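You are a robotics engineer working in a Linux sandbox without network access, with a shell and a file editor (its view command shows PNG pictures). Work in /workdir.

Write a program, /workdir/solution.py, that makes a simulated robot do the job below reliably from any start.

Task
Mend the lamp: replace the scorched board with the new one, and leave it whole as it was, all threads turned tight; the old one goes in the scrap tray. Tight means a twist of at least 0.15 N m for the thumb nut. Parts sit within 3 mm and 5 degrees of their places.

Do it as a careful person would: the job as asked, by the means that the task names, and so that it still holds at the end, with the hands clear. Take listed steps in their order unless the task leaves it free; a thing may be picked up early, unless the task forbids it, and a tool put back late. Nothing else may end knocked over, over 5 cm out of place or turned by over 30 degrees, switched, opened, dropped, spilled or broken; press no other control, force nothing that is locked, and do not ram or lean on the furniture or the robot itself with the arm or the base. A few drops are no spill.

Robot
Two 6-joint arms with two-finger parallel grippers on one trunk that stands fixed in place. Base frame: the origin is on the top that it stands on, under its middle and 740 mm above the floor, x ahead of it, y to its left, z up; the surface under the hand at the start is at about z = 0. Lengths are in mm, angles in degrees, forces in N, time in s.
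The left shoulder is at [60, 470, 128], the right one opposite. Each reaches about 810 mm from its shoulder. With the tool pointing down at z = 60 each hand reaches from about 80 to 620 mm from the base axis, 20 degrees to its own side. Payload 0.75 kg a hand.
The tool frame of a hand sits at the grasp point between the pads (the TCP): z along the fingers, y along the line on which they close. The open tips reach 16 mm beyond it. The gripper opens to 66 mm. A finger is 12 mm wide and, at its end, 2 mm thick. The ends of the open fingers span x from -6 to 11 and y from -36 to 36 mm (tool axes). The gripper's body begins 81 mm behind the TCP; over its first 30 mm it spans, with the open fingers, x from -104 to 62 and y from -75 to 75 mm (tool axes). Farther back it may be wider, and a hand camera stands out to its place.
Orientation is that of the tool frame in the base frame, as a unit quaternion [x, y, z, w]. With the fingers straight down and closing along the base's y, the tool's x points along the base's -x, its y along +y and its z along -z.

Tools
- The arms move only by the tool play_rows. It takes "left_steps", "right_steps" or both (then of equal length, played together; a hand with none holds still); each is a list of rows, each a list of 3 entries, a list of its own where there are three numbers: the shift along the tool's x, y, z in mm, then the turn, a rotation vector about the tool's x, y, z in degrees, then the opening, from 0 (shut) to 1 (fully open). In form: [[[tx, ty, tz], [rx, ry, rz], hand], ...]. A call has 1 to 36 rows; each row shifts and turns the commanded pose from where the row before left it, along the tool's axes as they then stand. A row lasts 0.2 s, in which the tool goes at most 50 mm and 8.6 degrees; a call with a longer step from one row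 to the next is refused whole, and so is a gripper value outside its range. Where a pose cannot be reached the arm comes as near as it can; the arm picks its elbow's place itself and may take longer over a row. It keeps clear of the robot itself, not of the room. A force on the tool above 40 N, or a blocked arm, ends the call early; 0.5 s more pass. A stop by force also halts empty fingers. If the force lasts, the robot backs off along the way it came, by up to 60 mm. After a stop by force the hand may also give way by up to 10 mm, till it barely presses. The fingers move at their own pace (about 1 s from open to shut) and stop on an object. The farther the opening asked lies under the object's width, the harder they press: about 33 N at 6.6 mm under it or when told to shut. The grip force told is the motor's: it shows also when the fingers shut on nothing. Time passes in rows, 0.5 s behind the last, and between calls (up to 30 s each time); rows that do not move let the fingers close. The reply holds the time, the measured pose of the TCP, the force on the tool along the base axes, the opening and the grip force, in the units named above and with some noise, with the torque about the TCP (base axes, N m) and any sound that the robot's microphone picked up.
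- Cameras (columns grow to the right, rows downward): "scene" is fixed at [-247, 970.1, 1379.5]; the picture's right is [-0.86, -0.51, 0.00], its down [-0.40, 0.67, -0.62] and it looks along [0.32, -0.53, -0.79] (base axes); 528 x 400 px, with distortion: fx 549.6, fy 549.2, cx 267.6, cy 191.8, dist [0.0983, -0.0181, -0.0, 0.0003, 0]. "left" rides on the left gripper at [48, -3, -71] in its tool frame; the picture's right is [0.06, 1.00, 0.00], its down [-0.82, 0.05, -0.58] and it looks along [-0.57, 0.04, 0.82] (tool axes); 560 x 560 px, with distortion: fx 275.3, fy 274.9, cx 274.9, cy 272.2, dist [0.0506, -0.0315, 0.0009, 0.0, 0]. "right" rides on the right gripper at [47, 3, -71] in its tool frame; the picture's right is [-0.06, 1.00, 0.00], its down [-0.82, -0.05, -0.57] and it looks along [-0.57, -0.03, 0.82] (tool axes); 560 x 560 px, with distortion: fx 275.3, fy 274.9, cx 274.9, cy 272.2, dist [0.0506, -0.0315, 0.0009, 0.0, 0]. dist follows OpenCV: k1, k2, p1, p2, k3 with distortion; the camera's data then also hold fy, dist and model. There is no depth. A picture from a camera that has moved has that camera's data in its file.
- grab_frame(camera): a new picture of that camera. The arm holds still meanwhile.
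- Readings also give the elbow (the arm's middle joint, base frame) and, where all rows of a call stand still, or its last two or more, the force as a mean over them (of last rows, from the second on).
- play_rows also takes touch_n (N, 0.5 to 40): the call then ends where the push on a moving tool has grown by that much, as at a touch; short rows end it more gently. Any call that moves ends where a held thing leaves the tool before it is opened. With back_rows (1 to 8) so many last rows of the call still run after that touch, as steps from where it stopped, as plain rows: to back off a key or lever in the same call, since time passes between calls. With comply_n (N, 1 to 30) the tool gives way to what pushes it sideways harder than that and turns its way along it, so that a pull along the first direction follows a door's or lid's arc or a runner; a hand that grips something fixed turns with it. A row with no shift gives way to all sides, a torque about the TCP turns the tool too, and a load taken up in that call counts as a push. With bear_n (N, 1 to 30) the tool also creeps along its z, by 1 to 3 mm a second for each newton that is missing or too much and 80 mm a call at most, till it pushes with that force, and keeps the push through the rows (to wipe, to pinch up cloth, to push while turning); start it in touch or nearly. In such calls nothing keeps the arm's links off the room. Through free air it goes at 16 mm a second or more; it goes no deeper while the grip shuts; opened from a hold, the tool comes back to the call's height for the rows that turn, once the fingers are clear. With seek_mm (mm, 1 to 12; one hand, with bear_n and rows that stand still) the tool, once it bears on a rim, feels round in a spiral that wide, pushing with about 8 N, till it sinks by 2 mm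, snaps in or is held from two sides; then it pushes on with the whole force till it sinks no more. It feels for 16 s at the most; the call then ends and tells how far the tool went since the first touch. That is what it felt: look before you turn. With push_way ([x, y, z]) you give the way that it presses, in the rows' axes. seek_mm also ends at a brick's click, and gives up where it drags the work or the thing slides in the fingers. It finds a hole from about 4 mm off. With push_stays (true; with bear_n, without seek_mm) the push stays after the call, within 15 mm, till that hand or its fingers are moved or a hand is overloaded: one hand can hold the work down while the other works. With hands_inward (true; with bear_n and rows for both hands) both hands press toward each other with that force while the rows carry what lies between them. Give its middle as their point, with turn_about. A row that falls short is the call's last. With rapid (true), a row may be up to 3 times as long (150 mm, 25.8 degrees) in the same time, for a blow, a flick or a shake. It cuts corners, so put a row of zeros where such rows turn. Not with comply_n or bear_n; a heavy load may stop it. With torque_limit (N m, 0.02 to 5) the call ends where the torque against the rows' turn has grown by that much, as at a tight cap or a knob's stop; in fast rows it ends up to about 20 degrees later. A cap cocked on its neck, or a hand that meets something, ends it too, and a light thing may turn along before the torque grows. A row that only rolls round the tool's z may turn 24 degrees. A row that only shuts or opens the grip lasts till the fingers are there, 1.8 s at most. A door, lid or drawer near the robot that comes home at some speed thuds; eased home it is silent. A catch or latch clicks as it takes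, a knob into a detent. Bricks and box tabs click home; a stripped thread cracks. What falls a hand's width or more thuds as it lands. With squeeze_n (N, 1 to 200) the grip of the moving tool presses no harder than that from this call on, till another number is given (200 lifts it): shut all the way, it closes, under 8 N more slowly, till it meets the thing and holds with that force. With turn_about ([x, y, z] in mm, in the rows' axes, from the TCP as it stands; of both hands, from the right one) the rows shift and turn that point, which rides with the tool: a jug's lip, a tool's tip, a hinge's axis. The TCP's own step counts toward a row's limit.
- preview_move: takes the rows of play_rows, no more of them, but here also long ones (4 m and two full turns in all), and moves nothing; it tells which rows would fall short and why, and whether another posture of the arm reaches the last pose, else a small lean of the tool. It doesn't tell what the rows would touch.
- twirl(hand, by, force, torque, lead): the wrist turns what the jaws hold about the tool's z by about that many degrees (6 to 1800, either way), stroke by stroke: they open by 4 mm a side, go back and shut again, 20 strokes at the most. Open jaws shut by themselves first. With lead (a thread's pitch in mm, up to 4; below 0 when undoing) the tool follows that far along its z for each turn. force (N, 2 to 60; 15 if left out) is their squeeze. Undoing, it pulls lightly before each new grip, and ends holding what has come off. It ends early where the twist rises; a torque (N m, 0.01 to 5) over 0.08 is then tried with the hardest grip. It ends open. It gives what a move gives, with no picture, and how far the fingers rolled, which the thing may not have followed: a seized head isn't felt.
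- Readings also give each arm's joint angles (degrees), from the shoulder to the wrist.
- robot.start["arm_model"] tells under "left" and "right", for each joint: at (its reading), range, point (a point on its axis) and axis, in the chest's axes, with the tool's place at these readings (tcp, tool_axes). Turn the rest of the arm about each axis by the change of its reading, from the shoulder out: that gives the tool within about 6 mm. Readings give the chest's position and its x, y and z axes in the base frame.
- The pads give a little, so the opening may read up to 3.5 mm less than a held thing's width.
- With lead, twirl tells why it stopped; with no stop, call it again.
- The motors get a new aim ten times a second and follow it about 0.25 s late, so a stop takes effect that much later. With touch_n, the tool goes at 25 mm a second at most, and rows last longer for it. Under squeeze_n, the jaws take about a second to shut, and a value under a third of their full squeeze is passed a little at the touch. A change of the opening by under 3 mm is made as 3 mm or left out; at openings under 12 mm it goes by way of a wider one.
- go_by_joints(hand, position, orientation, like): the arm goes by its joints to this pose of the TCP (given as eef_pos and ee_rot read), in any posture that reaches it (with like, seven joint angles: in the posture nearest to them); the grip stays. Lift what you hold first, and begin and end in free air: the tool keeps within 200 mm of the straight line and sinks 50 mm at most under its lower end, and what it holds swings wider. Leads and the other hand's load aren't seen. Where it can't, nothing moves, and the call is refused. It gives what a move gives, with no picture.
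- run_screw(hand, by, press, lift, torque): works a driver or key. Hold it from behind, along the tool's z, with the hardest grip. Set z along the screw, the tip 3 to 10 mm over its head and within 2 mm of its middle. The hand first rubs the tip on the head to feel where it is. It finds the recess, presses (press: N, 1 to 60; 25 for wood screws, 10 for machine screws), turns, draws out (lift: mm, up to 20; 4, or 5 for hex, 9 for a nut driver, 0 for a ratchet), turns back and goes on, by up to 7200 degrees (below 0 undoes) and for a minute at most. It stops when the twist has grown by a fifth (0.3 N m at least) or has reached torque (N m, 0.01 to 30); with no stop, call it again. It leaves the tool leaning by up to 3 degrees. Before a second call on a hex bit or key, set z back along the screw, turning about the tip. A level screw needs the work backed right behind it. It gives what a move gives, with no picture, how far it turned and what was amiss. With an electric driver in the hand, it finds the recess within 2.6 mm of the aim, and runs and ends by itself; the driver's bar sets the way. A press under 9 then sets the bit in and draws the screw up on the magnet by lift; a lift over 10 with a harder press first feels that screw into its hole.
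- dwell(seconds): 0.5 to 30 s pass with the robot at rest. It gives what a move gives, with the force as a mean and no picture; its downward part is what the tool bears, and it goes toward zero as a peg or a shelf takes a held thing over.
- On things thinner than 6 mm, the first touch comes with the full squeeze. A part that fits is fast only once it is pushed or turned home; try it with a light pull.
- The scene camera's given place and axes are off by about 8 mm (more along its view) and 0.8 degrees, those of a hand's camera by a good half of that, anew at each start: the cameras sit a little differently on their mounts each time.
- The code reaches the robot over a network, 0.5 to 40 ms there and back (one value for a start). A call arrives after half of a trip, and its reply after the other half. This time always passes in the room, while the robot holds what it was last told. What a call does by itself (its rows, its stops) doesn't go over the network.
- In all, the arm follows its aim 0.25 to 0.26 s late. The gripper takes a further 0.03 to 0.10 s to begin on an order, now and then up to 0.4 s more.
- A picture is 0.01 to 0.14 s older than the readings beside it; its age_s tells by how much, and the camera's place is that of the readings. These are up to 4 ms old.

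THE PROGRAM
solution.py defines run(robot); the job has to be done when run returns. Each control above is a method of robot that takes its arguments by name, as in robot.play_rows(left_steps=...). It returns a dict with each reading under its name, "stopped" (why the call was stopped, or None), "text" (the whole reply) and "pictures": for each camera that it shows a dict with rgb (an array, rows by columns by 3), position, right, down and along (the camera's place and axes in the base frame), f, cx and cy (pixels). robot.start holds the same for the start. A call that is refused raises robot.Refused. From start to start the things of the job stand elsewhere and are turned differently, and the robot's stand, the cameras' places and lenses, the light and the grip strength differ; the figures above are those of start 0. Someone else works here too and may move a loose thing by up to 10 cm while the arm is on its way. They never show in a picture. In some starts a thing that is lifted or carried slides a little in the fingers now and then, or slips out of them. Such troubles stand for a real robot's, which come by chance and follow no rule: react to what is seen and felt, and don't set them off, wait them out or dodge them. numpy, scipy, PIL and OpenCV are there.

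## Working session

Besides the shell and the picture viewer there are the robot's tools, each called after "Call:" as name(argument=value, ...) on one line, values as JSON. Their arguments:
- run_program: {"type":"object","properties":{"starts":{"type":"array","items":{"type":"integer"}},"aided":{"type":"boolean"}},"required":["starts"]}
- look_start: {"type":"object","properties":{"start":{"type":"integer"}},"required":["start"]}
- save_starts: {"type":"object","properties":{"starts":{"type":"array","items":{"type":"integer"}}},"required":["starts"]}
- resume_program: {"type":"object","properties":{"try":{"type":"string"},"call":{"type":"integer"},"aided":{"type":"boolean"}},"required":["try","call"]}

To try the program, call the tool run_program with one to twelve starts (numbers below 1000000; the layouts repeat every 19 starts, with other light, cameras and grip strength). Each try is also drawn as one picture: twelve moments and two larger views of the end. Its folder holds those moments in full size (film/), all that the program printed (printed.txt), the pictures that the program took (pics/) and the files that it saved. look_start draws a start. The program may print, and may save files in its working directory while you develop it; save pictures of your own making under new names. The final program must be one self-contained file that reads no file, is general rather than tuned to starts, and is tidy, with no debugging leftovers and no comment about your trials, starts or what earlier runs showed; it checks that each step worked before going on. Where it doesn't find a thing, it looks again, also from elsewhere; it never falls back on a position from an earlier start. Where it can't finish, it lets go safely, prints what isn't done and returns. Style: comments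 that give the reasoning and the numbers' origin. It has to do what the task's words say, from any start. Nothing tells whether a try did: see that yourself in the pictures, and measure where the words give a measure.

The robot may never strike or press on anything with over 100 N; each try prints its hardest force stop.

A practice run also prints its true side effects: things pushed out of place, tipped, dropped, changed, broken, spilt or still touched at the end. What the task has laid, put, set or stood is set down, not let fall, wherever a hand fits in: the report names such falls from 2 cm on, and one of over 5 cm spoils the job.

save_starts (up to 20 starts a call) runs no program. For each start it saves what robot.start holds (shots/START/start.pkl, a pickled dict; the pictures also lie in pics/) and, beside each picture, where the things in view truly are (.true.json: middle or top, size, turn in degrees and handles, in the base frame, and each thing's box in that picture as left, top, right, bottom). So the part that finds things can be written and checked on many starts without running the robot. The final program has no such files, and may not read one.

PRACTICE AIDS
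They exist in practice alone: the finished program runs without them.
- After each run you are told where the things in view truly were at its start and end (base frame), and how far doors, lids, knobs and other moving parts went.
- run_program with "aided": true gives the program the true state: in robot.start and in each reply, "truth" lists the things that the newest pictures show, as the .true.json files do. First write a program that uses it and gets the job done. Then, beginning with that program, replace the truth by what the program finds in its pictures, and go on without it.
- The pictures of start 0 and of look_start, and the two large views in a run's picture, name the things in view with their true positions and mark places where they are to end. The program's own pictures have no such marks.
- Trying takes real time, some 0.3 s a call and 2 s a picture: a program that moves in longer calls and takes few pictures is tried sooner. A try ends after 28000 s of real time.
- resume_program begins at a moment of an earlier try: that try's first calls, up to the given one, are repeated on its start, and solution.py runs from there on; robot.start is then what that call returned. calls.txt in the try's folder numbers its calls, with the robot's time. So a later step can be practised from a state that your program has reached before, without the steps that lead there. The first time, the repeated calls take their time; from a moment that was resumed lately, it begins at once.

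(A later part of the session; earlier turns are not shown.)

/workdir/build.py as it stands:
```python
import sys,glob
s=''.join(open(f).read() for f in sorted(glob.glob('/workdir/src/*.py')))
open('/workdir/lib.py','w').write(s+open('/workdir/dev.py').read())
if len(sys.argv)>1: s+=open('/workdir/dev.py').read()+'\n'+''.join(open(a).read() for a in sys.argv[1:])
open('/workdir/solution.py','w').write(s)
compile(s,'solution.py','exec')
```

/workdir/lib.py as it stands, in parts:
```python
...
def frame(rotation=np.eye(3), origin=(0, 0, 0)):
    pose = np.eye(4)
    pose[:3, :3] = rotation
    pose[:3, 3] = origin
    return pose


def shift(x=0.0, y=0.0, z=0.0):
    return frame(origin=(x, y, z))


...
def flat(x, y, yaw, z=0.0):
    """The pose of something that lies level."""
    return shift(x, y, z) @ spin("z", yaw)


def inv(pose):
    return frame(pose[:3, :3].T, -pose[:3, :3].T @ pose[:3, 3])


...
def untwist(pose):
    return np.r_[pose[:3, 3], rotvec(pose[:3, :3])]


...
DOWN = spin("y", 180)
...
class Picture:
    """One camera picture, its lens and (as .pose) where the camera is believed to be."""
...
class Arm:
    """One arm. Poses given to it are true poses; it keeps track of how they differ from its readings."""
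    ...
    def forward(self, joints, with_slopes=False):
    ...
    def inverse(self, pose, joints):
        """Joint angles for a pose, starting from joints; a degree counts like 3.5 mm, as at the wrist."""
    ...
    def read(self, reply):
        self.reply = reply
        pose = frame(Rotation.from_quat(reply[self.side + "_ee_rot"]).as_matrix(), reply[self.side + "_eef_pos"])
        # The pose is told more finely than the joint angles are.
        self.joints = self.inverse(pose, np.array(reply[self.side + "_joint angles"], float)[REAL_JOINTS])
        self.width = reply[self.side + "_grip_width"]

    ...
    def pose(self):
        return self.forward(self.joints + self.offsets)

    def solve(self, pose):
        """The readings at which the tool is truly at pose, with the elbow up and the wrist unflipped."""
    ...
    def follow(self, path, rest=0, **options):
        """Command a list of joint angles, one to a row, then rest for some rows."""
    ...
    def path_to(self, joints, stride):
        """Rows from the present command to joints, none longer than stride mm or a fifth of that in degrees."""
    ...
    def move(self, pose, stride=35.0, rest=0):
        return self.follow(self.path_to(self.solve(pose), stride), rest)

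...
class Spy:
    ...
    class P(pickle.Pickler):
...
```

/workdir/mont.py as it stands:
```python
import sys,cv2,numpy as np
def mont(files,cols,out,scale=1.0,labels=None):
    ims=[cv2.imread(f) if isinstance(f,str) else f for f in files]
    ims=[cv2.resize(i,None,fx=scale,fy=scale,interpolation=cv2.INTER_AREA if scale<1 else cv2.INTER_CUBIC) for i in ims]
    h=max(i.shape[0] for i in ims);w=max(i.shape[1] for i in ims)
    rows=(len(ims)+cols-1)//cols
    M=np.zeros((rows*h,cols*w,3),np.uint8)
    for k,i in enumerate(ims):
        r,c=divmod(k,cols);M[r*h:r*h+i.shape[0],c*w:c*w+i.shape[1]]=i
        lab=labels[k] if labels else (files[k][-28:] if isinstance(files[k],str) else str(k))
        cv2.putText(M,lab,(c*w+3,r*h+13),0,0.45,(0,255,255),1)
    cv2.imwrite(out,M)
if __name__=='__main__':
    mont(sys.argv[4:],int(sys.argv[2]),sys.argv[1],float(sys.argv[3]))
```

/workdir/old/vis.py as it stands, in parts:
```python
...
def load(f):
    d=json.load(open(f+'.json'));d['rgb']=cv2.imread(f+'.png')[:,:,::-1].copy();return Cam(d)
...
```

View /workdir/runs/007_start0/film.png

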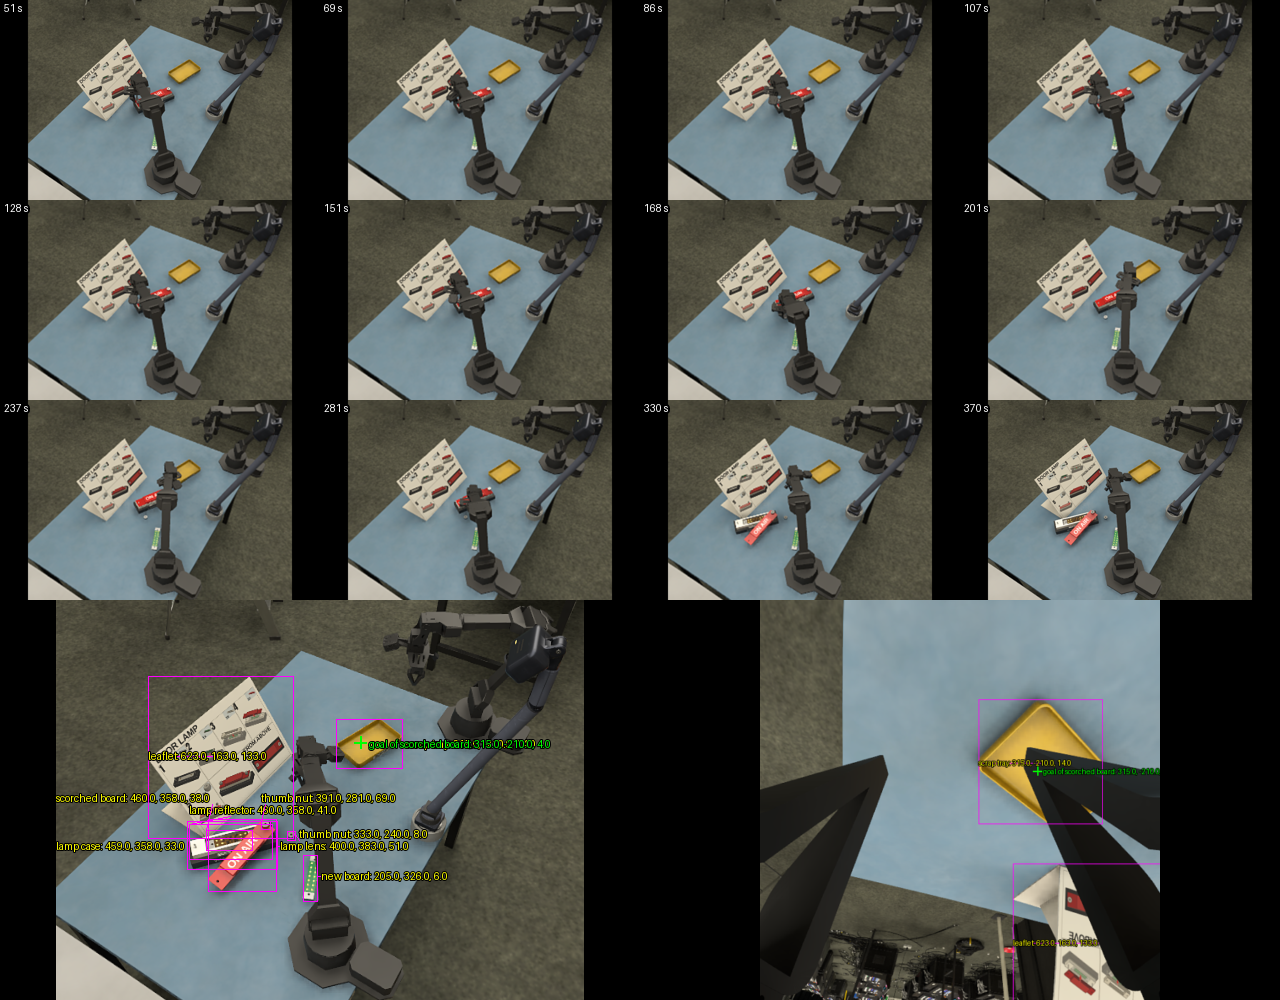

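```bash
cd /workdir && grep -E "^[0-9]+ |thumb nut \[4" runs/006_start0/printed.txt | cut -c1-200; grep "call 180" runs/007_start0/printed.txt; python3 mont.py v/a.png 3 0.8 runs/007_start0/pics/{130,139,154,159,218,234}_left.png
```

```text
0 19.1 [ 38.53  22.25  89.34  -1.3   68.8  149.89] [-0.11 -0.44  0.37] [-4.5, 4.4, -0.3] [-0.35, -0.06, 0.02] 62.7
   truth thumb nut [411.0, 197.0, 64.0] 179.0 0 
1 20.5 [ 38.49  22.18  89.46  -1.3   68.75 149.85] [-0.2   0.06  0.27] [-1.9, 3.1, 1.2] [-0.08, 0.02, -0.01] 73.2
   truth thumb nut [411.0, 197.0, 65.0] 117.0 0 
2 19.1 [ 38.48  22.17  89.26  -1.51  69.43 149.59] [-0.72  1.44  1.35] [-1.2, 0.6, 2.5] [-0.19, -0.1, -0.06] 84.4
   truth thumb nut [411.0, 197.0, 65.0] 46.0 0 
3 20.5 [ 38.47  22.2   89.33  -1.48  69.68 149.72] [-1.72  2.23  0.85] [-2.0, 2.5, 3.0] [-0.24, 0.09, 0.01] 93.7
   truth thumb nut [410.0, 197.0, 66.0] -15.0 0 
4 19.1 [ 38.47  22.07  88.75  -1.14  69.91 149.51] [-0.52 -0.18  4.68] [1.7, -1.1, 1.9] [0.13, 0.3, -0.07] 107.3
   truth thumb nut [410.0, 197.0, 67.0] -88.0 0 
5 19.8 [ 38.49  21.93  88.93  -1.15  69.76 150.03] [-0.82 -0.07  4.88] [-2.5, 2.5, 0.7] [-0.22, -0.05, -0.01] 116.7
   truth thumb nut [410.0, 197.0, 68.0] -145.0 0 
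6 20.1 [ 38.53  21.96  88.47  -1.36  70.54 149.98] [-0.84  0.42  6.86] [-6.3, 4.2, 0.0] [-0.14, -0.13, -0.01] 127.8
   truth thumb nut [410.0, 197.0, 69.0] 148.0 0 
7 19.1 [ 38.54  21.86  88.56  -1.37  70.55 149.42] [-1.24  0.62  7.26] [2.2, -1.8, 0.6] [0.23, 0.15, -0.03] 138.2
   truth thumb nut [410.0, 197.0, 69.0] 87.0 2 
8 20.5 [ 38.49  21.93  88.46  -1.36  70.69 149.52] [-1.04  0.91  7.16] [-0.6, 0.6, -0.3] [0.19, 0.09, -0.07] 147.5
   truth thumb nut [409.0, 197.0, 69.0] 26.0 1 
9 19.1 [ 38.62  22.01  88.4   -1.49  70.46 150.11] [-0.55 -0.17  6.85] [2.3, -1.3, 2.6] [0.2, 0.17, -0.04] 156.8
   truth thumb nut [410.0, 197.0, 69.0] -40.0 0 
10 19.1 [ 38.62  22.01  88.52  -1.6   70.57 149.74] [-1.15  0.72  6.24] [-1.8, 1.3, 0.0] [-0.12, -0.11, -0.04] 168.8
   truth thumb nut [409.0, 198.0, 69.0] -95.0 1 
11 20.5 [ 38.58  21.96  88.6   -1.61  70.43 150.12] [-0.85  0.93  6.24] [-0.8, 0.3, 1.5] [-0.08, 0.05, 0.0] 178.5
   truth thumb nut [410.0, 197.0, 69.0] -156.0 1 
12 19.1 [ 38.32  21.57  88.74  -1.02  70.41 149.81] [-1.02  1.2   8.58] [-5.3, 3.9, -0.3] [-0.16, -0.16, 0.02] 189.6
   truth thumb nut [410.0, 197.0, 69.0] 135.0 0 
  [call 180 play_rows] {} stopped: stopped in row 4 (left hand): the held thing left the tool; the commanded pose is now the measured one | time: 273.1 / left joints allow a turn about the tool's z of: [90.0, -250.0] / stopped in row 4 (left hand): the held thing left the tool; the commanded pose is now the measured one
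```

View /workdir/v/a.png

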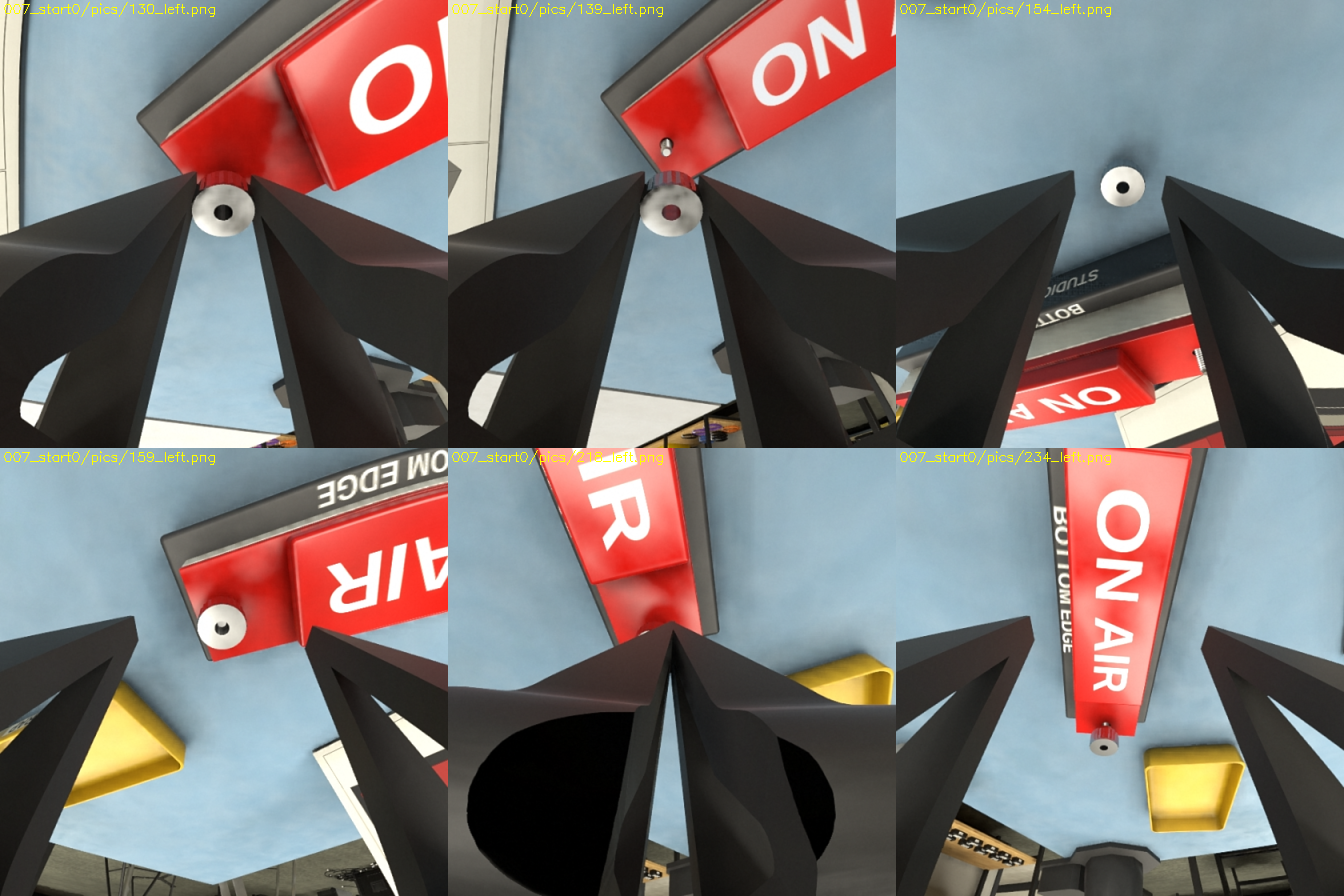

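```bash
cd /workdir && cat > x4.py <<'EOF'
def run(robot):
    robot=Spy(robot)
    L,R=Arm(robot,'left'),Arm(robot,'right')
    R.move(flat(300,-400,20,220)@DOWN)
    log=[]
    def go(A,q,rest,tag):
        A.follow([q],rest);log.append((A.side,tag,robot.t,A.command.copy(),A.joints.copy(),A.reply[A.side+'_ft_force'],A.reply[A.side+'_wrist_torque']))
    step=np.array([.1,.3,.2,.15,.15,.15])
    for A,sg in((L,1),(R,-1)):
        for r in((300,450,570) if sg==1 else (450,)):
            d=np.radians(10*sg)
            A.move(flat(60+r*np.cos(d),470*sg+r*np.sin(d),0,160)@DOWN)
            q0=A.solve(flat(60+r*np.cos(d),470*sg+r*np.sin(d),0,130)@DOWN)
            A.follow(A.path_to(q0-7*step,20),0)
            for k in list(range(-7,8))+list(range(6,-8,-1)):go(A,q0+k*step,0,(r,'stair'))
            for k in range(3):go(A,q0-7*step,4,(r,'wait'))
            for k in (0,0,0,9,9,9,0,0,0,-9,-9,0,0):go(A,q0+k*step,0,(r,'jump'))
            for k in range(3):go(A,q0,24,(r,'creep'))
    pickle.dump(log,open('log.pkl','wb'))
EOF
python3 build.py x4.py
```

```text
(no output)
```

Call:
run_program(starts=[0,5,7,18], aided=true)

```text
start 0: the program ran to its end; ended at 221 s after 201 calls; force stops 0; side effects: none; picture: runs/008_start0/film.png
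truly, at the start (base frame, mm): lamp case middle [359.0, 108.0, 33.0], turned -120.0 degrees; new board middle [205.0, 326.0, 6.0], turned 113.0 degrees; lamp reflector middle [359.0, 108.0, 41.0], turned -120.0 degrees; lamp lens middle [359.0, 108.0, 57.0], turned -120.0 degrees; thumb nut middle [411.0, 197.0, 63.0], turned -120.0 degrees; thumb nut middle [306.0, 19.0, 63.0], turned -120.0 degrees; scrap tray top [315.0, -210.0, 4.0], turned -109.0 degrees; scrap tray middle [315.0, -210.0, 14.0], turned -109.0 degrees; leaflet middle [613.0, 164.0, 133.0], turned -91.0 degrees
truly, at the end (base frame, mm): lamp case middle [359.0, 108.0, 33.0], turned -120.0 degrees; new board middle [205.0, 326.0, 6.0], turned 113.0 degrees; lamp reflector middle [359.0, 108.0, 41.0], turned -120.0 degrees; lamp lens middle [359.0, 108.0, 57.0], turned -120.0 degrees; thumb nut middle [411.0, 197.0, 63.0], turned -120.0 degrees; thumb nut middle [306.0, 19.0, 63.0], turned -120.0 degrees; scrap tray top [315.0, -210.0, 4.0], turned -109.0 degrees; scrap tray middle [315.0, -210.0, 14.0], turned -109.0 degrees; leaflet middle [613.0, 164.0, 133.0], turned -91.0 degrees

start 5: the program ran to its end; ended at 222 s after 201 calls; force stops 0; side effects: none; picture: runs/008_start5/film.png
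truly, at the start (base frame, mm): lamp case middle [372.0, 190.0, 33.0], turned -97.0 degrees; new board middle [78.0, 339.0, 6.0], turned -169.0 degrees; lamp reflector middle [372.0, 190.0, 41.0], turned -97.0 degrees; lamp lens middle [372.0, 190.0, 57.0], turned -97.0 degrees; thumb nut middle [384.0, 292.0, 63.0], turned -97.0 degrees; thumb nut middle [360.0, 87.0, 63.0], turned -97.0 degrees; scrap tray top [182.0, 116.0, 4.0], turned 99.0 degrees; scrap tray middle [182.0, 116.0, 14.0], turned 99.0 degrees
truly, at the end (base frame, mm): lamp case middle [372.0, 190.0, 33.0], turned -97.0 degrees; new board middle [78.0, 339.0, 6.0], turned -169.0 degrees; lamp reflector middle [372.0, 190.0, 41.0], turned -97.0 degrees; lamp lens middle [372.0, 190.0, 57.0], turned -97.0 degrees; thumb nut middle [384.0, 292.0, 63.0], turned -97.0 degrees; thumb nut middle [360.0, 87.0, 63.0], turned -97.0 degrees; scrap tray top [182.0, 116.0, 4.0], turned 99.0 degrees

start 7: the program ran to its end; ended at 223 s after 201 calls; force stops 0; side effects: none; picture: runs/008_start7/film.png
truly, at the start (base frame, mm): lamp case middle [430.0, -37.0, 33.0], turned -125.0 degrees; new board middle [252.0, 128.0, 6.0], turned 103.0 degrees; lamp reflector middle [430.0, -37.0, 41.0], turned -125.0 degrees; lamp lens middle [430.0, -37.0, 57.0], turned -125.0 degrees; thumb nut middle [489.0, 48.0, 63.0], turned -125.0 degrees; thumb nut middle [371.0, -121.0, 63.0], turned -125.0 degrees; scrap tray top [407.0, -322.0, 4.0], turned -58.0 degrees; scrap tray middle [407.0, -322.0, 14.0], turned -58.0 degrees; leaflet middle [670.0, -21.0, 133.0], turned -94.0 degrees
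truly, at the end (base frame, mm): lamp case middle [430.0, -37.0, 33.0], turned -125.0 degrees; new board middle [252.0, 128.0, 6.0], turned 103.0 degrees; lamp reflector middle [430.0, -37.0, 41.0], turned -125.0 degrees; lamp lens middle [430.0, -37.0, 57.0], turned -125.0 degrees; thumb nut middle [489.0, 48.0, 63.0], turned -125.0 degrees; thumb nut middle [371.0, -121.0, 63.0], turned -125.0 degrees; scrap tray top [407.0, -322.0, 4.0], turned -58.0 degrees; scrap tray middle [407.0, -322.0, 14.0], turned -58.0 degrees

start 18: the program ran to its end; ended at 221 s after 201 calls; force stops 0; side effects: none; picture: runs/008_start18/film.png
truly, at the start (base frame, mm): lamp case middle [276.0, 182.0, 33.0], turned -93.0 degrees; new board middle [400.0, 254.0, 6.0], turned -71.0 degrees; lamp reflector middle [276.0, 182.0, 41.0], turned -93.0 degrees; lamp lens middle [276.0, 182.0, 57.0], turned -93.0 degrees; thumb nut middle [281.0, 285.0, 63.0], turned -93.0 degrees; thumb nut middle [272.0, 79.0, 63.0], turned -93.0 degrees; scrap tray top [288.0, -112.0, 4.0], turned -108.0 degrees; scrap tray middle [288.0, -112.0, 14.0], turned -108.0 degrees
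truly, at the end (base frame, mm): lamp case middle [276.0, 182.0, 33.0], turned -93.0 degrees; new board middle [400.0, 254.0, 6.0], turned -71.0 degrees; lamp reflector middle [276.0, 182.0, 41.0], turned -93.0 degrees; lamp lens middle [276.0, 182.0, 57.0], turned -93.0 degrees; thumb nut middle [281.0, 285.0, 63.0], turned -93.0 degrees; thumb nut middle [272.0, 79.0, 63.0], turned -93.0 degrees; scrap tray top [288.0, -112.0, 4.0], turned -108.0 degrees
```

```bash
cd /workdir && cat > t2.py <<'EOF'
import pickle,numpy as np,sys
np.set_printoptions(precision=2,suppress=True,linewidth=200)
log=pickle.load(open('runs/008_start0/log.pkl','rb'))
prev=None
for s,tag,t,c,q,f,tq in log:
    if s=='left' and tag[0]==450:
        if prev is None: q0=c+7*np.array([.1,.3,.2,.15,.15,.15]);prev=1;print(q0)
        print(tag[1],'%.1f'%t,'%5.1f'%((c-q0)[0]/.1),'lag',c-q,f)
for st in (0,5,7,18):
    log=pickle.load(open('runs/008_start%d/log.pkl'%st,'rb'))
    for s,r in (('left',300),('left',450),('left',570),('right',450)):
        S=[l for l in log if l[0]==s and l[1]==(r,'stair')]
        up=np.array([l[3]-l[4] for l in S[11:15]]);dn=np.array([l[3]-l[4] for l in S[-4:]])
        print(st,s,r,'half',(up.mean(0)-dn.mean(0))/2,'bias',(up.mean(0)+dn.mean(0))/2,'sd',up.std(0),dn.std(0))
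EOF
python3 t2.py
```

```text
[ -9.99  19.52  82.26  -0.01  78.26 -10.04]
stair 60.0  -7.0 lag [ 0.1  -0.95  0.13 -0.83  0.05 -0.18] [10.9, 1.8, 2.0]
stair 60.7  -6.0 lag [ 0.23 -0.59  0.16 -0.55  0.21  0.09] [6.9, 2.0, 2.1]
stair 61.4  -5.0 lag [ 0.32 -0.28  0.15 -0.59  0.3   0.26] [2.9, 0.8, 0.8]
stair 62.1  -4.0 lag [ 0.24 -0.07  0.35 -0.44 -0.05  0.35] [-3.0, -1.3, 0.8]
stair 62.8  -3.0 lag [ 0.26  0.28  0.16 -0.47  0.18  0.34] [0.2, 0.6, 3.2]
stair 63.6  -2.0 lag [ 0.27 -0.12  0.38 -0.33 -0.16  0.29] [-5.4, -2.0, -0.3]
stair 64.3  -1.0 lag [ 0.35  0.25  0.2  -0.5   0.12  0.48] [0.5, 1.1, 2.9]
stair 65.0   0.0 lag [ 0.37  0.09  0.45 -0.43 -0.15  0.68] [-1.5, 0.4, 1.7]
stair 65.8   1.0 lag [ 0.42  0.15  0.56 -0.68 -0.09  0.52] [-1.0, -0.6, 1.6]
stair 66.5   2.0 lag [ 0.46  0.22  0.38 -0.63 -0.04  0.64] [-0.8, 0.1, 1.9]
stair 67.2   3.0 lag [ 0.44  0.11  0.53 -0.47 -0.13  0.78] [0.4, -0.5, 2.5]
stair 68.0   4.0 lag [ 0.42  0.12  0.25 -0.56  0.06  0.41] [-3.7, -0.4, 0.5]
stair 68.7   5.0 lag [ 0.31  0.2   0.31 -0.45  0.1   0.37] [2.0, 1.7, 3.1]
stair 69.4   6.0 lag [ 0.25  0.17  0.37 -0.31  0.02  0.47] [-2.5, 0.3, 1.8]
stair 70.2   7.0 lag [ 0.32  0.53  0.02 -0.6   0.36  0.23] [-0.5, 0.8, 2.8]
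stair 71.0   6.0 lag [ 0.18  0.12 -0.11 -0.69 -0.08  0.03] [-7.5, -2.0, -1.1]
stair 71.7   5.0 lag [ 0.14 -0.22 -0.25 -0.97 -0.16 -0.03] [-4.8, -2.3, -0.4]
stair 72.4   4.0 lag [ 0.06 -0.5  -0.45 -0.87 -0.3   0.36] [-3.3, 0.0, -2.0]
stair 73.1   3.0 lag [-0.02 -0.77 -0.08 -0.66 -0.41  0.14] [-4.5, -1.3, -3.7]
stair 73.9   2.0 lag [ 0.17 -1.16 -0.11 -0.85 -0.31  0.29] [3.3, 0.4, -2.8]
stair 74.6   1.0 lag [ 0.17 -1.17 -0.41 -0.87 -0.05  0.21] [5.3, 0.4, -3.0]
stair 75.3   0.0 lag [ 0.12 -1.22 -0.47 -0.94 -0.33  0.09] [3.0, 0.8, -4.0]
stair 76.2  -1.0 lag [ 0.18 -1.42 -0.27 -0.84 -0.37  0.16] [1.8, 0.8, -5.3]
stair 76.9  -2.0 lag [ 0.01 -1.46 -0.22 -0.62 -0.49 -0.14] [3.0, 0.4, -4.6]
stair 77.6  -3.0 lag [-0.03 -1.12 -0.47 -0.63 -0.04 -0.26] [8.9, 1.2, -2.1]
stair 78.3  -4.0 lag [ 0.11 -1.31 -0.62 -0.84 -0.02 -0.15] [4.7, 0.1, -3.6]
stair 79.0  -5.0 lag [ 0.11 -1.46 -0.48 -0.99 -0.07  0.25] [1.2, 1.1, -4.9]
stair 79.8  -6.0 lag [ 0.19 -1.47 -0.38 -0.89 -0.3   0.12] [2.0, -0.8, -4.8]
stair 80.5  -7.0 lag [ 0.1  -1.18 -0.53 -0.64 -0.08 -0.11] [4.2, 0.3, -2.7]
wait 82.1  -7.0 lag [ 0.1  -1.23 -0.37 -0.64 -0.2  -0.1 ] [4.6, 0.7, -2.6]
wait 83.6  -7.0 lag [ 0.1  -1.18 -0.27 -0.66 -0.23 -0.09] [4.4, 0.6, -2.1]
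wait 85.1  -7.0 lag [ 0.12 -1.11 -0.3  -0.69 -0.16  0.05] [4.7, 0.5, -1.9]
jump 85.8   0.0 lag [ 0.05  0.    0.91 -0.24 -0.25 -0.02] [1.2, 0.2, 3.6]
jump 86.5   0.0 lag [ 0.06 -0.1   0.75 -0.54 -0.28  0.05] [0.4, -0.4, 4.1]
jump 87.2   0.0 lag [ 0.06 -0.09  0.7  -0.54 -0.24  0.05] [1.2, -0.3, 4.5]
jump 88.0   9.0 lag [ 0.06  0.22  0.5  -0.39  0.45  0.33] [1.2, -0.3, 2.5]
jump 88.7   9.0 lag [ 0.03  0.15  0.38 -0.33  0.31  0.29] [1.8, -0.7, 3.1]
jump 89.4   9.0 lag [ 0.04  0.17  0.3  -0.33  0.36  0.3 ] [1.2, 0.9, 3.3]
jump 90.2   0.0 lag [-0.01 -1.5  -0.45 -0.83 -0.06  0.18] [4.2, 0.9, -3.8]
jump 90.9   0.0 lag [ 0.02 -1.47 -0.4  -0.62  0.01  0.16] [3.1, 0.3, -3.5]
jump 91.6   0.0 lag [ 0.03 -1.42 -0.43 -0.64  0.11  0.17] [3.2, 1.1, -3.5]
jump 92.4  -9.0 lag [ 0.09 -1.35 -0.73 -0.76 -0.16 -0.13] [1.8, -0.1, -5.5]
jump 93.1  -9.0 lag [ 0.05 -1.37 -0.65 -0.67 -0.08 -0.19] [5.2, 1.9, -2.5]
jump 93.8   0.0 lag [ 0.24  0.3   0.3  -0.15  0.19  0.27] [1.3, 0.1, 2.2]
jump 94.6   0.0 lag [ 0.28  0.16  0.08 -0.54  0.13  0.39] [-2.3, -1.0, 1.5]
creep 100.1   0.0 lag [ 0.27  0.21 -0.13 -0.54  0.29  0.39] [-1.6, -1.0, 1.7]
creep 105.6   0.0 lag [ 0.26  0.04 -0.08 -0.48  0.07  0.36] [-1.6, -0.4, 0.6]
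creep 111.1   0.0 lag [ 0.26  0.05 -0.2  -0.48  0.18  0.36] [-2.6, -0.4, 0.9]
0 left 300 half [0.07 0.57 0.3  0.11 0.28 0.01] bias [ 0.32 -0.08 -0.23 -0.58  0.11  0.46] sd [0.07 0.05 0.11 0.1  0.11 0.12] [0.03 0.1  0.01 0.06 0.07 0.21]
0 left 450 half [0.1  0.81 0.37 0.18 0.13 0.17] bias [ 0.23 -0.55 -0.13 -0.66  0.01  0.2 ] sd [0.06 0.16 0.13 0.11 0.13 0.09] [0.04 0.12 0.09 0.13 0.11 0.17]
0 left 570 half [ 0.03  1.4  -1.28  0.17  0.69 -0.05] bias [ 0.25 -3.48  4.92 -0.74 -2.52 -0.05] sd [0.01 0.24 0.92 0.04 0.47 0.04] [0.03 0.12 0.24 0.04 0.15 0.1 ]
0 right 450 half [0.1  0.74 0.45 0.14 0.09 0.18] bias [ 0.42 -0.53 -0.49 -1.18  0.15  0.7 ] sd [0.06 0.07 0.1  0.12 0.13 0.24] [0.12 0.07 0.04 0.18 0.05 0.19]
5 left 300 half [0.27 0.53 0.35 0.02 0.27 0.22] bias [ 0.03 -0.23 -0.04 -0.35 -0.07  0.08] sd [0.06 0.11 0.12 0.04 0.13 0.16] [0.02 0.11 0.07 0.08 0.11 0.06]
5 left 450 half [ 0.16  0.69  0.49  0.12 -0.07  0.11] bias [ 0.09 -0.79  0.17 -0.3  -0.25  0.14] sd [0.08 0.11 0.06 0.07 0.08 0.16] [0.05 0.1  0.11 0.1  0.09 0.04]
5 left 570 half [ 0.16  1.22 -1.99  0.17  1.13 -0.04] bias [ 0.06 -3.43  4.92 -0.32 -2.64 -0.13] sd [0.04 0.75 2.28 0.11 1.22 0.05] [0.07 1.21 1.31 0.13 0.91 0.05]
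5 right 450 half [ 0.07  0.85  0.2   0.22  0.27 -0.02] bias [ 0.06 -0.51  0.24 -0.09 -0.23  0.15] sd [0.11 0.06 0.07 0.04 0.04 0.16] [0.06 0.18 0.17 0.07 0.18 0.09]
7 left 300 half [0.09 0.54 0.25 0.14 0.22 0.21] bias [ 0.48 -0.28 -0.38 -1.13  0.19  0.91] sd [0.06 0.06 0.13 0.05 0.07 0.03] [0.09 0.04 0.05 0.18 0.08 0.11]
7 left 450 half [0.04 0.89 0.14 0.08 0.26 0.22] bias [ 0.3  -0.78 -0.2  -1.09 -0.04  0.54] sd [0.03 0.08 0.09 0.04 0.14 0.06] [0.04 0.06 0.02 0.1  0.08 0.1 ]
7 left 570 half [ 0.13  2.11 -3.43  0.15  1.98  0.1 ] bias [ 0.29 -3.01  2.76 -1.15 -1.52 -0.11] sd [0.05 0.36 0.58 0.04 0.35 0.1 ] [0.06 1.19 2.29 0.15 1.27 0.07]
7 right 450 half [0.04 0.84 0.23 0.16 0.31 0.09] bias [ 0.19 -0.48 -0.22 -0.71 -0.02  0.35] sd [0.03 0.05 0.11 0.11 0.09 0.12] [0.05 0.11 0.08 0.06 0.06 0.11]
18 left 300 half [-0.04  0.45  0.56  0.17  0.15 -0.1 ] bias [ 0.08 -0.21 -0.32 -0.58  0.02  0.14] sd [0.02 0.1  0.02 0.01 0.04 0.09] [0.05 0.12 0.07 0.07 0.09 0.07]
18 left 450 half [0.02 0.83 0.35 0.12 0.22 0.05] bias [ 0.16 -0.88  0.05 -0.52 -0.14  0.25] sd [0.12 0.05 0.08 0.1  0.13 0.13] [0.05 0.07 0.1  0.05 0.13 0.14]
18 left 570 half [ 0.1   1.8  -2.76  0.1   1.51  0.14] bias [ 0.03 -3.16  3.51 -0.47 -2.02 -0.21] sd [0.05 0.44 1.84 0.08 1.12 0.06] [0.03 1.11 3.46 0.12 1.53 0.19]
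18 right 450 half [0.19 0.88 0.22 0.05 0.15 0.22] bias [ 0.04 -0.55  0.11 -0.12 -0.17  0.01] sd [0.02 0.08 0.02 0.05 0.04 0.15] [0.04 0.06 0.08 0.13 0.17 0.18]
```

```bash
cd /workdir && cat > t3.py <<'EOF'
import pickle,numpy as np,sys
from lib import *
class Rb:
    def __init__(s,n): s.start=pickle.load(open('shots/%d/start.pkl'%n,'rb'))
for st in (0,5,7,18):
    log=pickle.load(open('runs/008_start%d/log.pkl'%st,'rb'))
    rb=Rb(st)
    for s,r in (('left',300),('left',450),('right',450)):
        A=Arm(rb,s)
        C0=A.forward(A.joints)
        C1=frame(DOWN[:3,:3],C0[:3,3])
        T=C1@inv(C0)
        S=[l for l in log if l[0]==s and l[1]==(r,'stair')]
        lag=np.array([A.inverse(T@A.forward(l[3]),l[3])-l[4] for l in S])
        up=lag[6:15];dn=lag[-8:]
        print(st,s,r,'half',(up.mean(0)-dn.mean(0))/2,'bias',(up.mean(0)+dn.mean(0))/2,rb.start[s+'_ee_rot'])
EOF
python3 t3.py
python3 - <<'EOF'
import cv2
from mont import mont
a=cv2.imread('/workdir/runs/007_start0/pics/139_left.png')[140:310,200:370]
b=cv2.imread('/workdir/runs/007_start0/pics/154_left.png')[150:320,200:370]
mont([a,b],2,'/workdir/v/a.png',4)
EOF
```

```text
0 left 300 half [ 0.06  0.57  0.31  0.17  0.25 -0.01] bias [ 0.11 -0.41  0.41 -0.06 -0.98  0.24] [0.002, 1.0, 0.003, -0.007]
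0 left 450 half [0.15 0.8  0.34 0.14 0.14 0.25] bias [ 0.03 -1.01  0.61 -0.17 -1.03  0.18] [0.002, 1.0, 0.003, -0.007]
0 right 450 half [0.13 0.76 0.33 0.13 0.1  0.15] bias [ 0.04 -0.96  0.96 -0.35 -1.43  0.32] [-0.002, 1.0, -0.006, -0.006]
5 left 300 half [0.19 0.56 0.34 0.08 0.25 0.18] bias [-0.09 -0.48  0.15  0.18 -0.65 -0.12] [0.001, 1.0, 0.003, -0.006]
5 left 450 half [0.18 0.79 0.37 0.11 0.05 0.16] bias [-0.05 -1.09  0.25  0.17 -0.7  -0.03] [0.001, 1.0, 0.003, -0.006]
5 right 450 half [0.08 0.82 0.2  0.18 0.19 0.01] bias [-0.   -0.87  0.47  0.05 -0.89 -0.1 ] [0.0, 1.0, 0.0, -0.007]
7 left 300 half [0.07 0.57 0.24 0.14 0.26 0.07] bias [ 0.09 -0.55  0.95 -0.3  -1.32  0.48] [0.003, 1.0, 0.006, -0.005]
7 left 450 half [0.11 0.86 0.16 0.08 0.24 0.13] bias [-0.04 -1.2   1.27 -0.3  -1.48  0.36] [0.003, 1.0, 0.006, -0.005]
7 right 450 half [0.03 0.88 0.19 0.19 0.29 0.02] bias [-0.09 -0.79  0.53 -0.06 -0.98  0.13] [-0.002, 1.0, -0.005, -0.005]
18 left 300 half [0.01 0.52 0.45 0.09 0.17 0.03] bias [ 0.07 -0.2  -0.15  0.03 -0.53  0.06] [0.001, 1.0, 0.004, -0.004]
18 left 450 half [0.05 0.8  0.32 0.14 0.17 0.08] bias [ 0.09 -0.9   0.1   0.07 -0.57  0.16] [0.001, 1.0, 0.004, -0.004]
18 right 450 half [0.2  0.85 0.29 0.05 0.14 0.24] bias [-0.03 -1.04  0.56 -0.1  -0.94  0.18] [-0.002, 1.0, 0.001, -0.007]
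```

View /workdir/v/a.png

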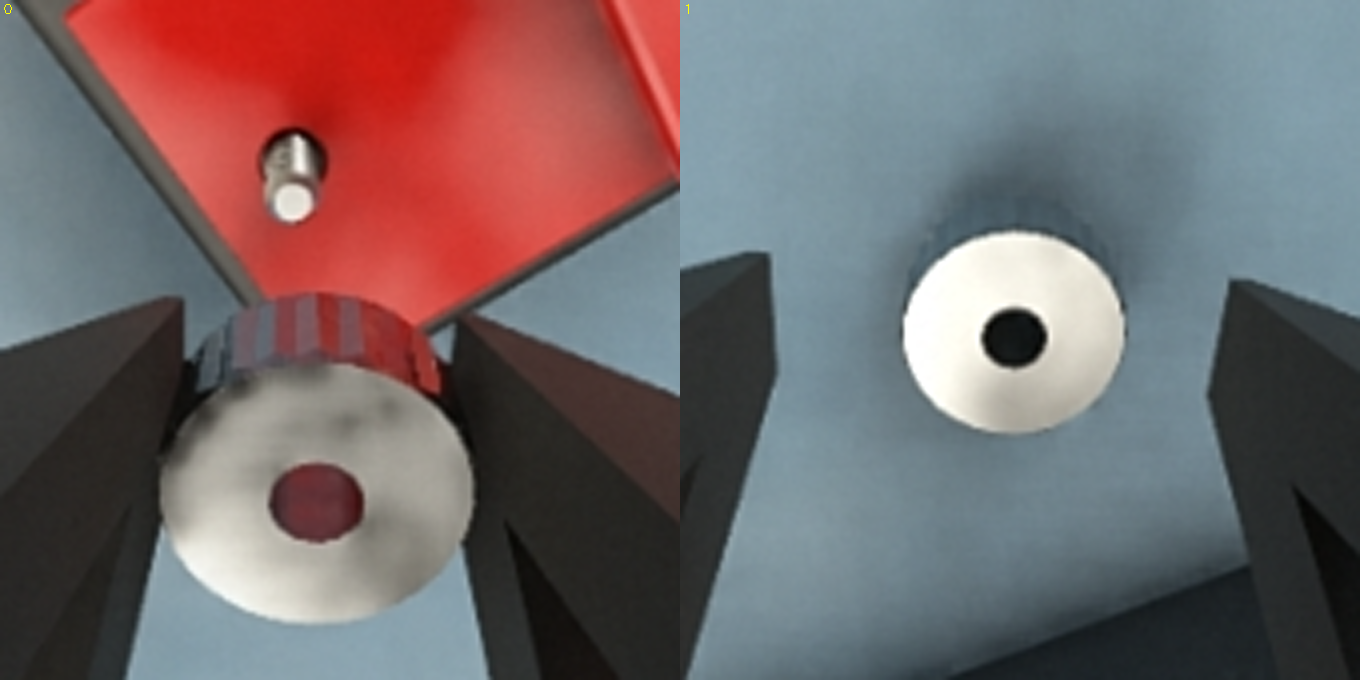

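```bash
cd /workdir && cat > x4.py <<'EOF'
def run(robot):
    robot=Spy(robot)
    L,R=Arm(robot,'left'),Arm(robot,'right')
    log=[]
    def go(A,q,rest,tag):
        A.follow([q],rest);log.append((A.side,tag,robot.t,A.command.copy(),A.joints.copy(),A.reply[A.side+'_ft_force'],A.reply[A.side+'_wrist_torque'],A.reply[A.side+'_joint angles'],A.reply[A.side+'_eef_pos'],A.reply[A.side+'_ee_rot']))
    for A,P in((R,flat(300,-400,20,220)@DOWN),(L,flat(350,330,-20,220)@DOWN)):
        q=A.solve(P)
        r=robot.go_by_joints(hand=A.side,position=P[:3,3].tolist(),orientation=Rotation.from_matrix(P[:3,:3]).as_quat().tolist(),like=np.insert(q,2,0).tolist())
        A.read(r);A.command=q;print(q-A.joints,r['text'])
        r=robot.preview_move(**{A.side+'_steps':[[[0,0,0],[0,0,0],1.0]]});print(r['text'])
    step=np.array([.1,.3,.2,.15,.15,.15])
    for A,sg in((L,1),(R,-1)):
        for r,d,yaw in(((280,0,0),(380,10,60),(460,-10,-60),(530,10,0)) if sg==1 else ((450,10,0),)):
            d=np.radians(d*sg)
            A.move(flat(60+r*np.cos(d),470*sg+r*np.sin(d),yaw,130)@DOWN)
            q0=A.solve(flat(60+r*np.cos(d),470*sg+r*np.sin(d),yaw,80)@DOWN)
            A.follow(A.path_to(q0-7*step,20),0)
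            for k in list(range(-7,8))+list(range(6,-8,-1)):go(A,q0+k*step,0,(r,'stair'))
            p=A.robot.grab_frame(camera=A.side)['pictures'][A.side]
            print(untwist(inv(A.mount)@inv(A.forward(A.joints))@Picture(p).pose)*[1,1,1,57,57,57])
            A.move(A.pose@shift(z=-60))
    pickle.dump(log,open('log.pkl','wb'))
EOF
python3 build.py x4.py
```

```text
(no output)
```

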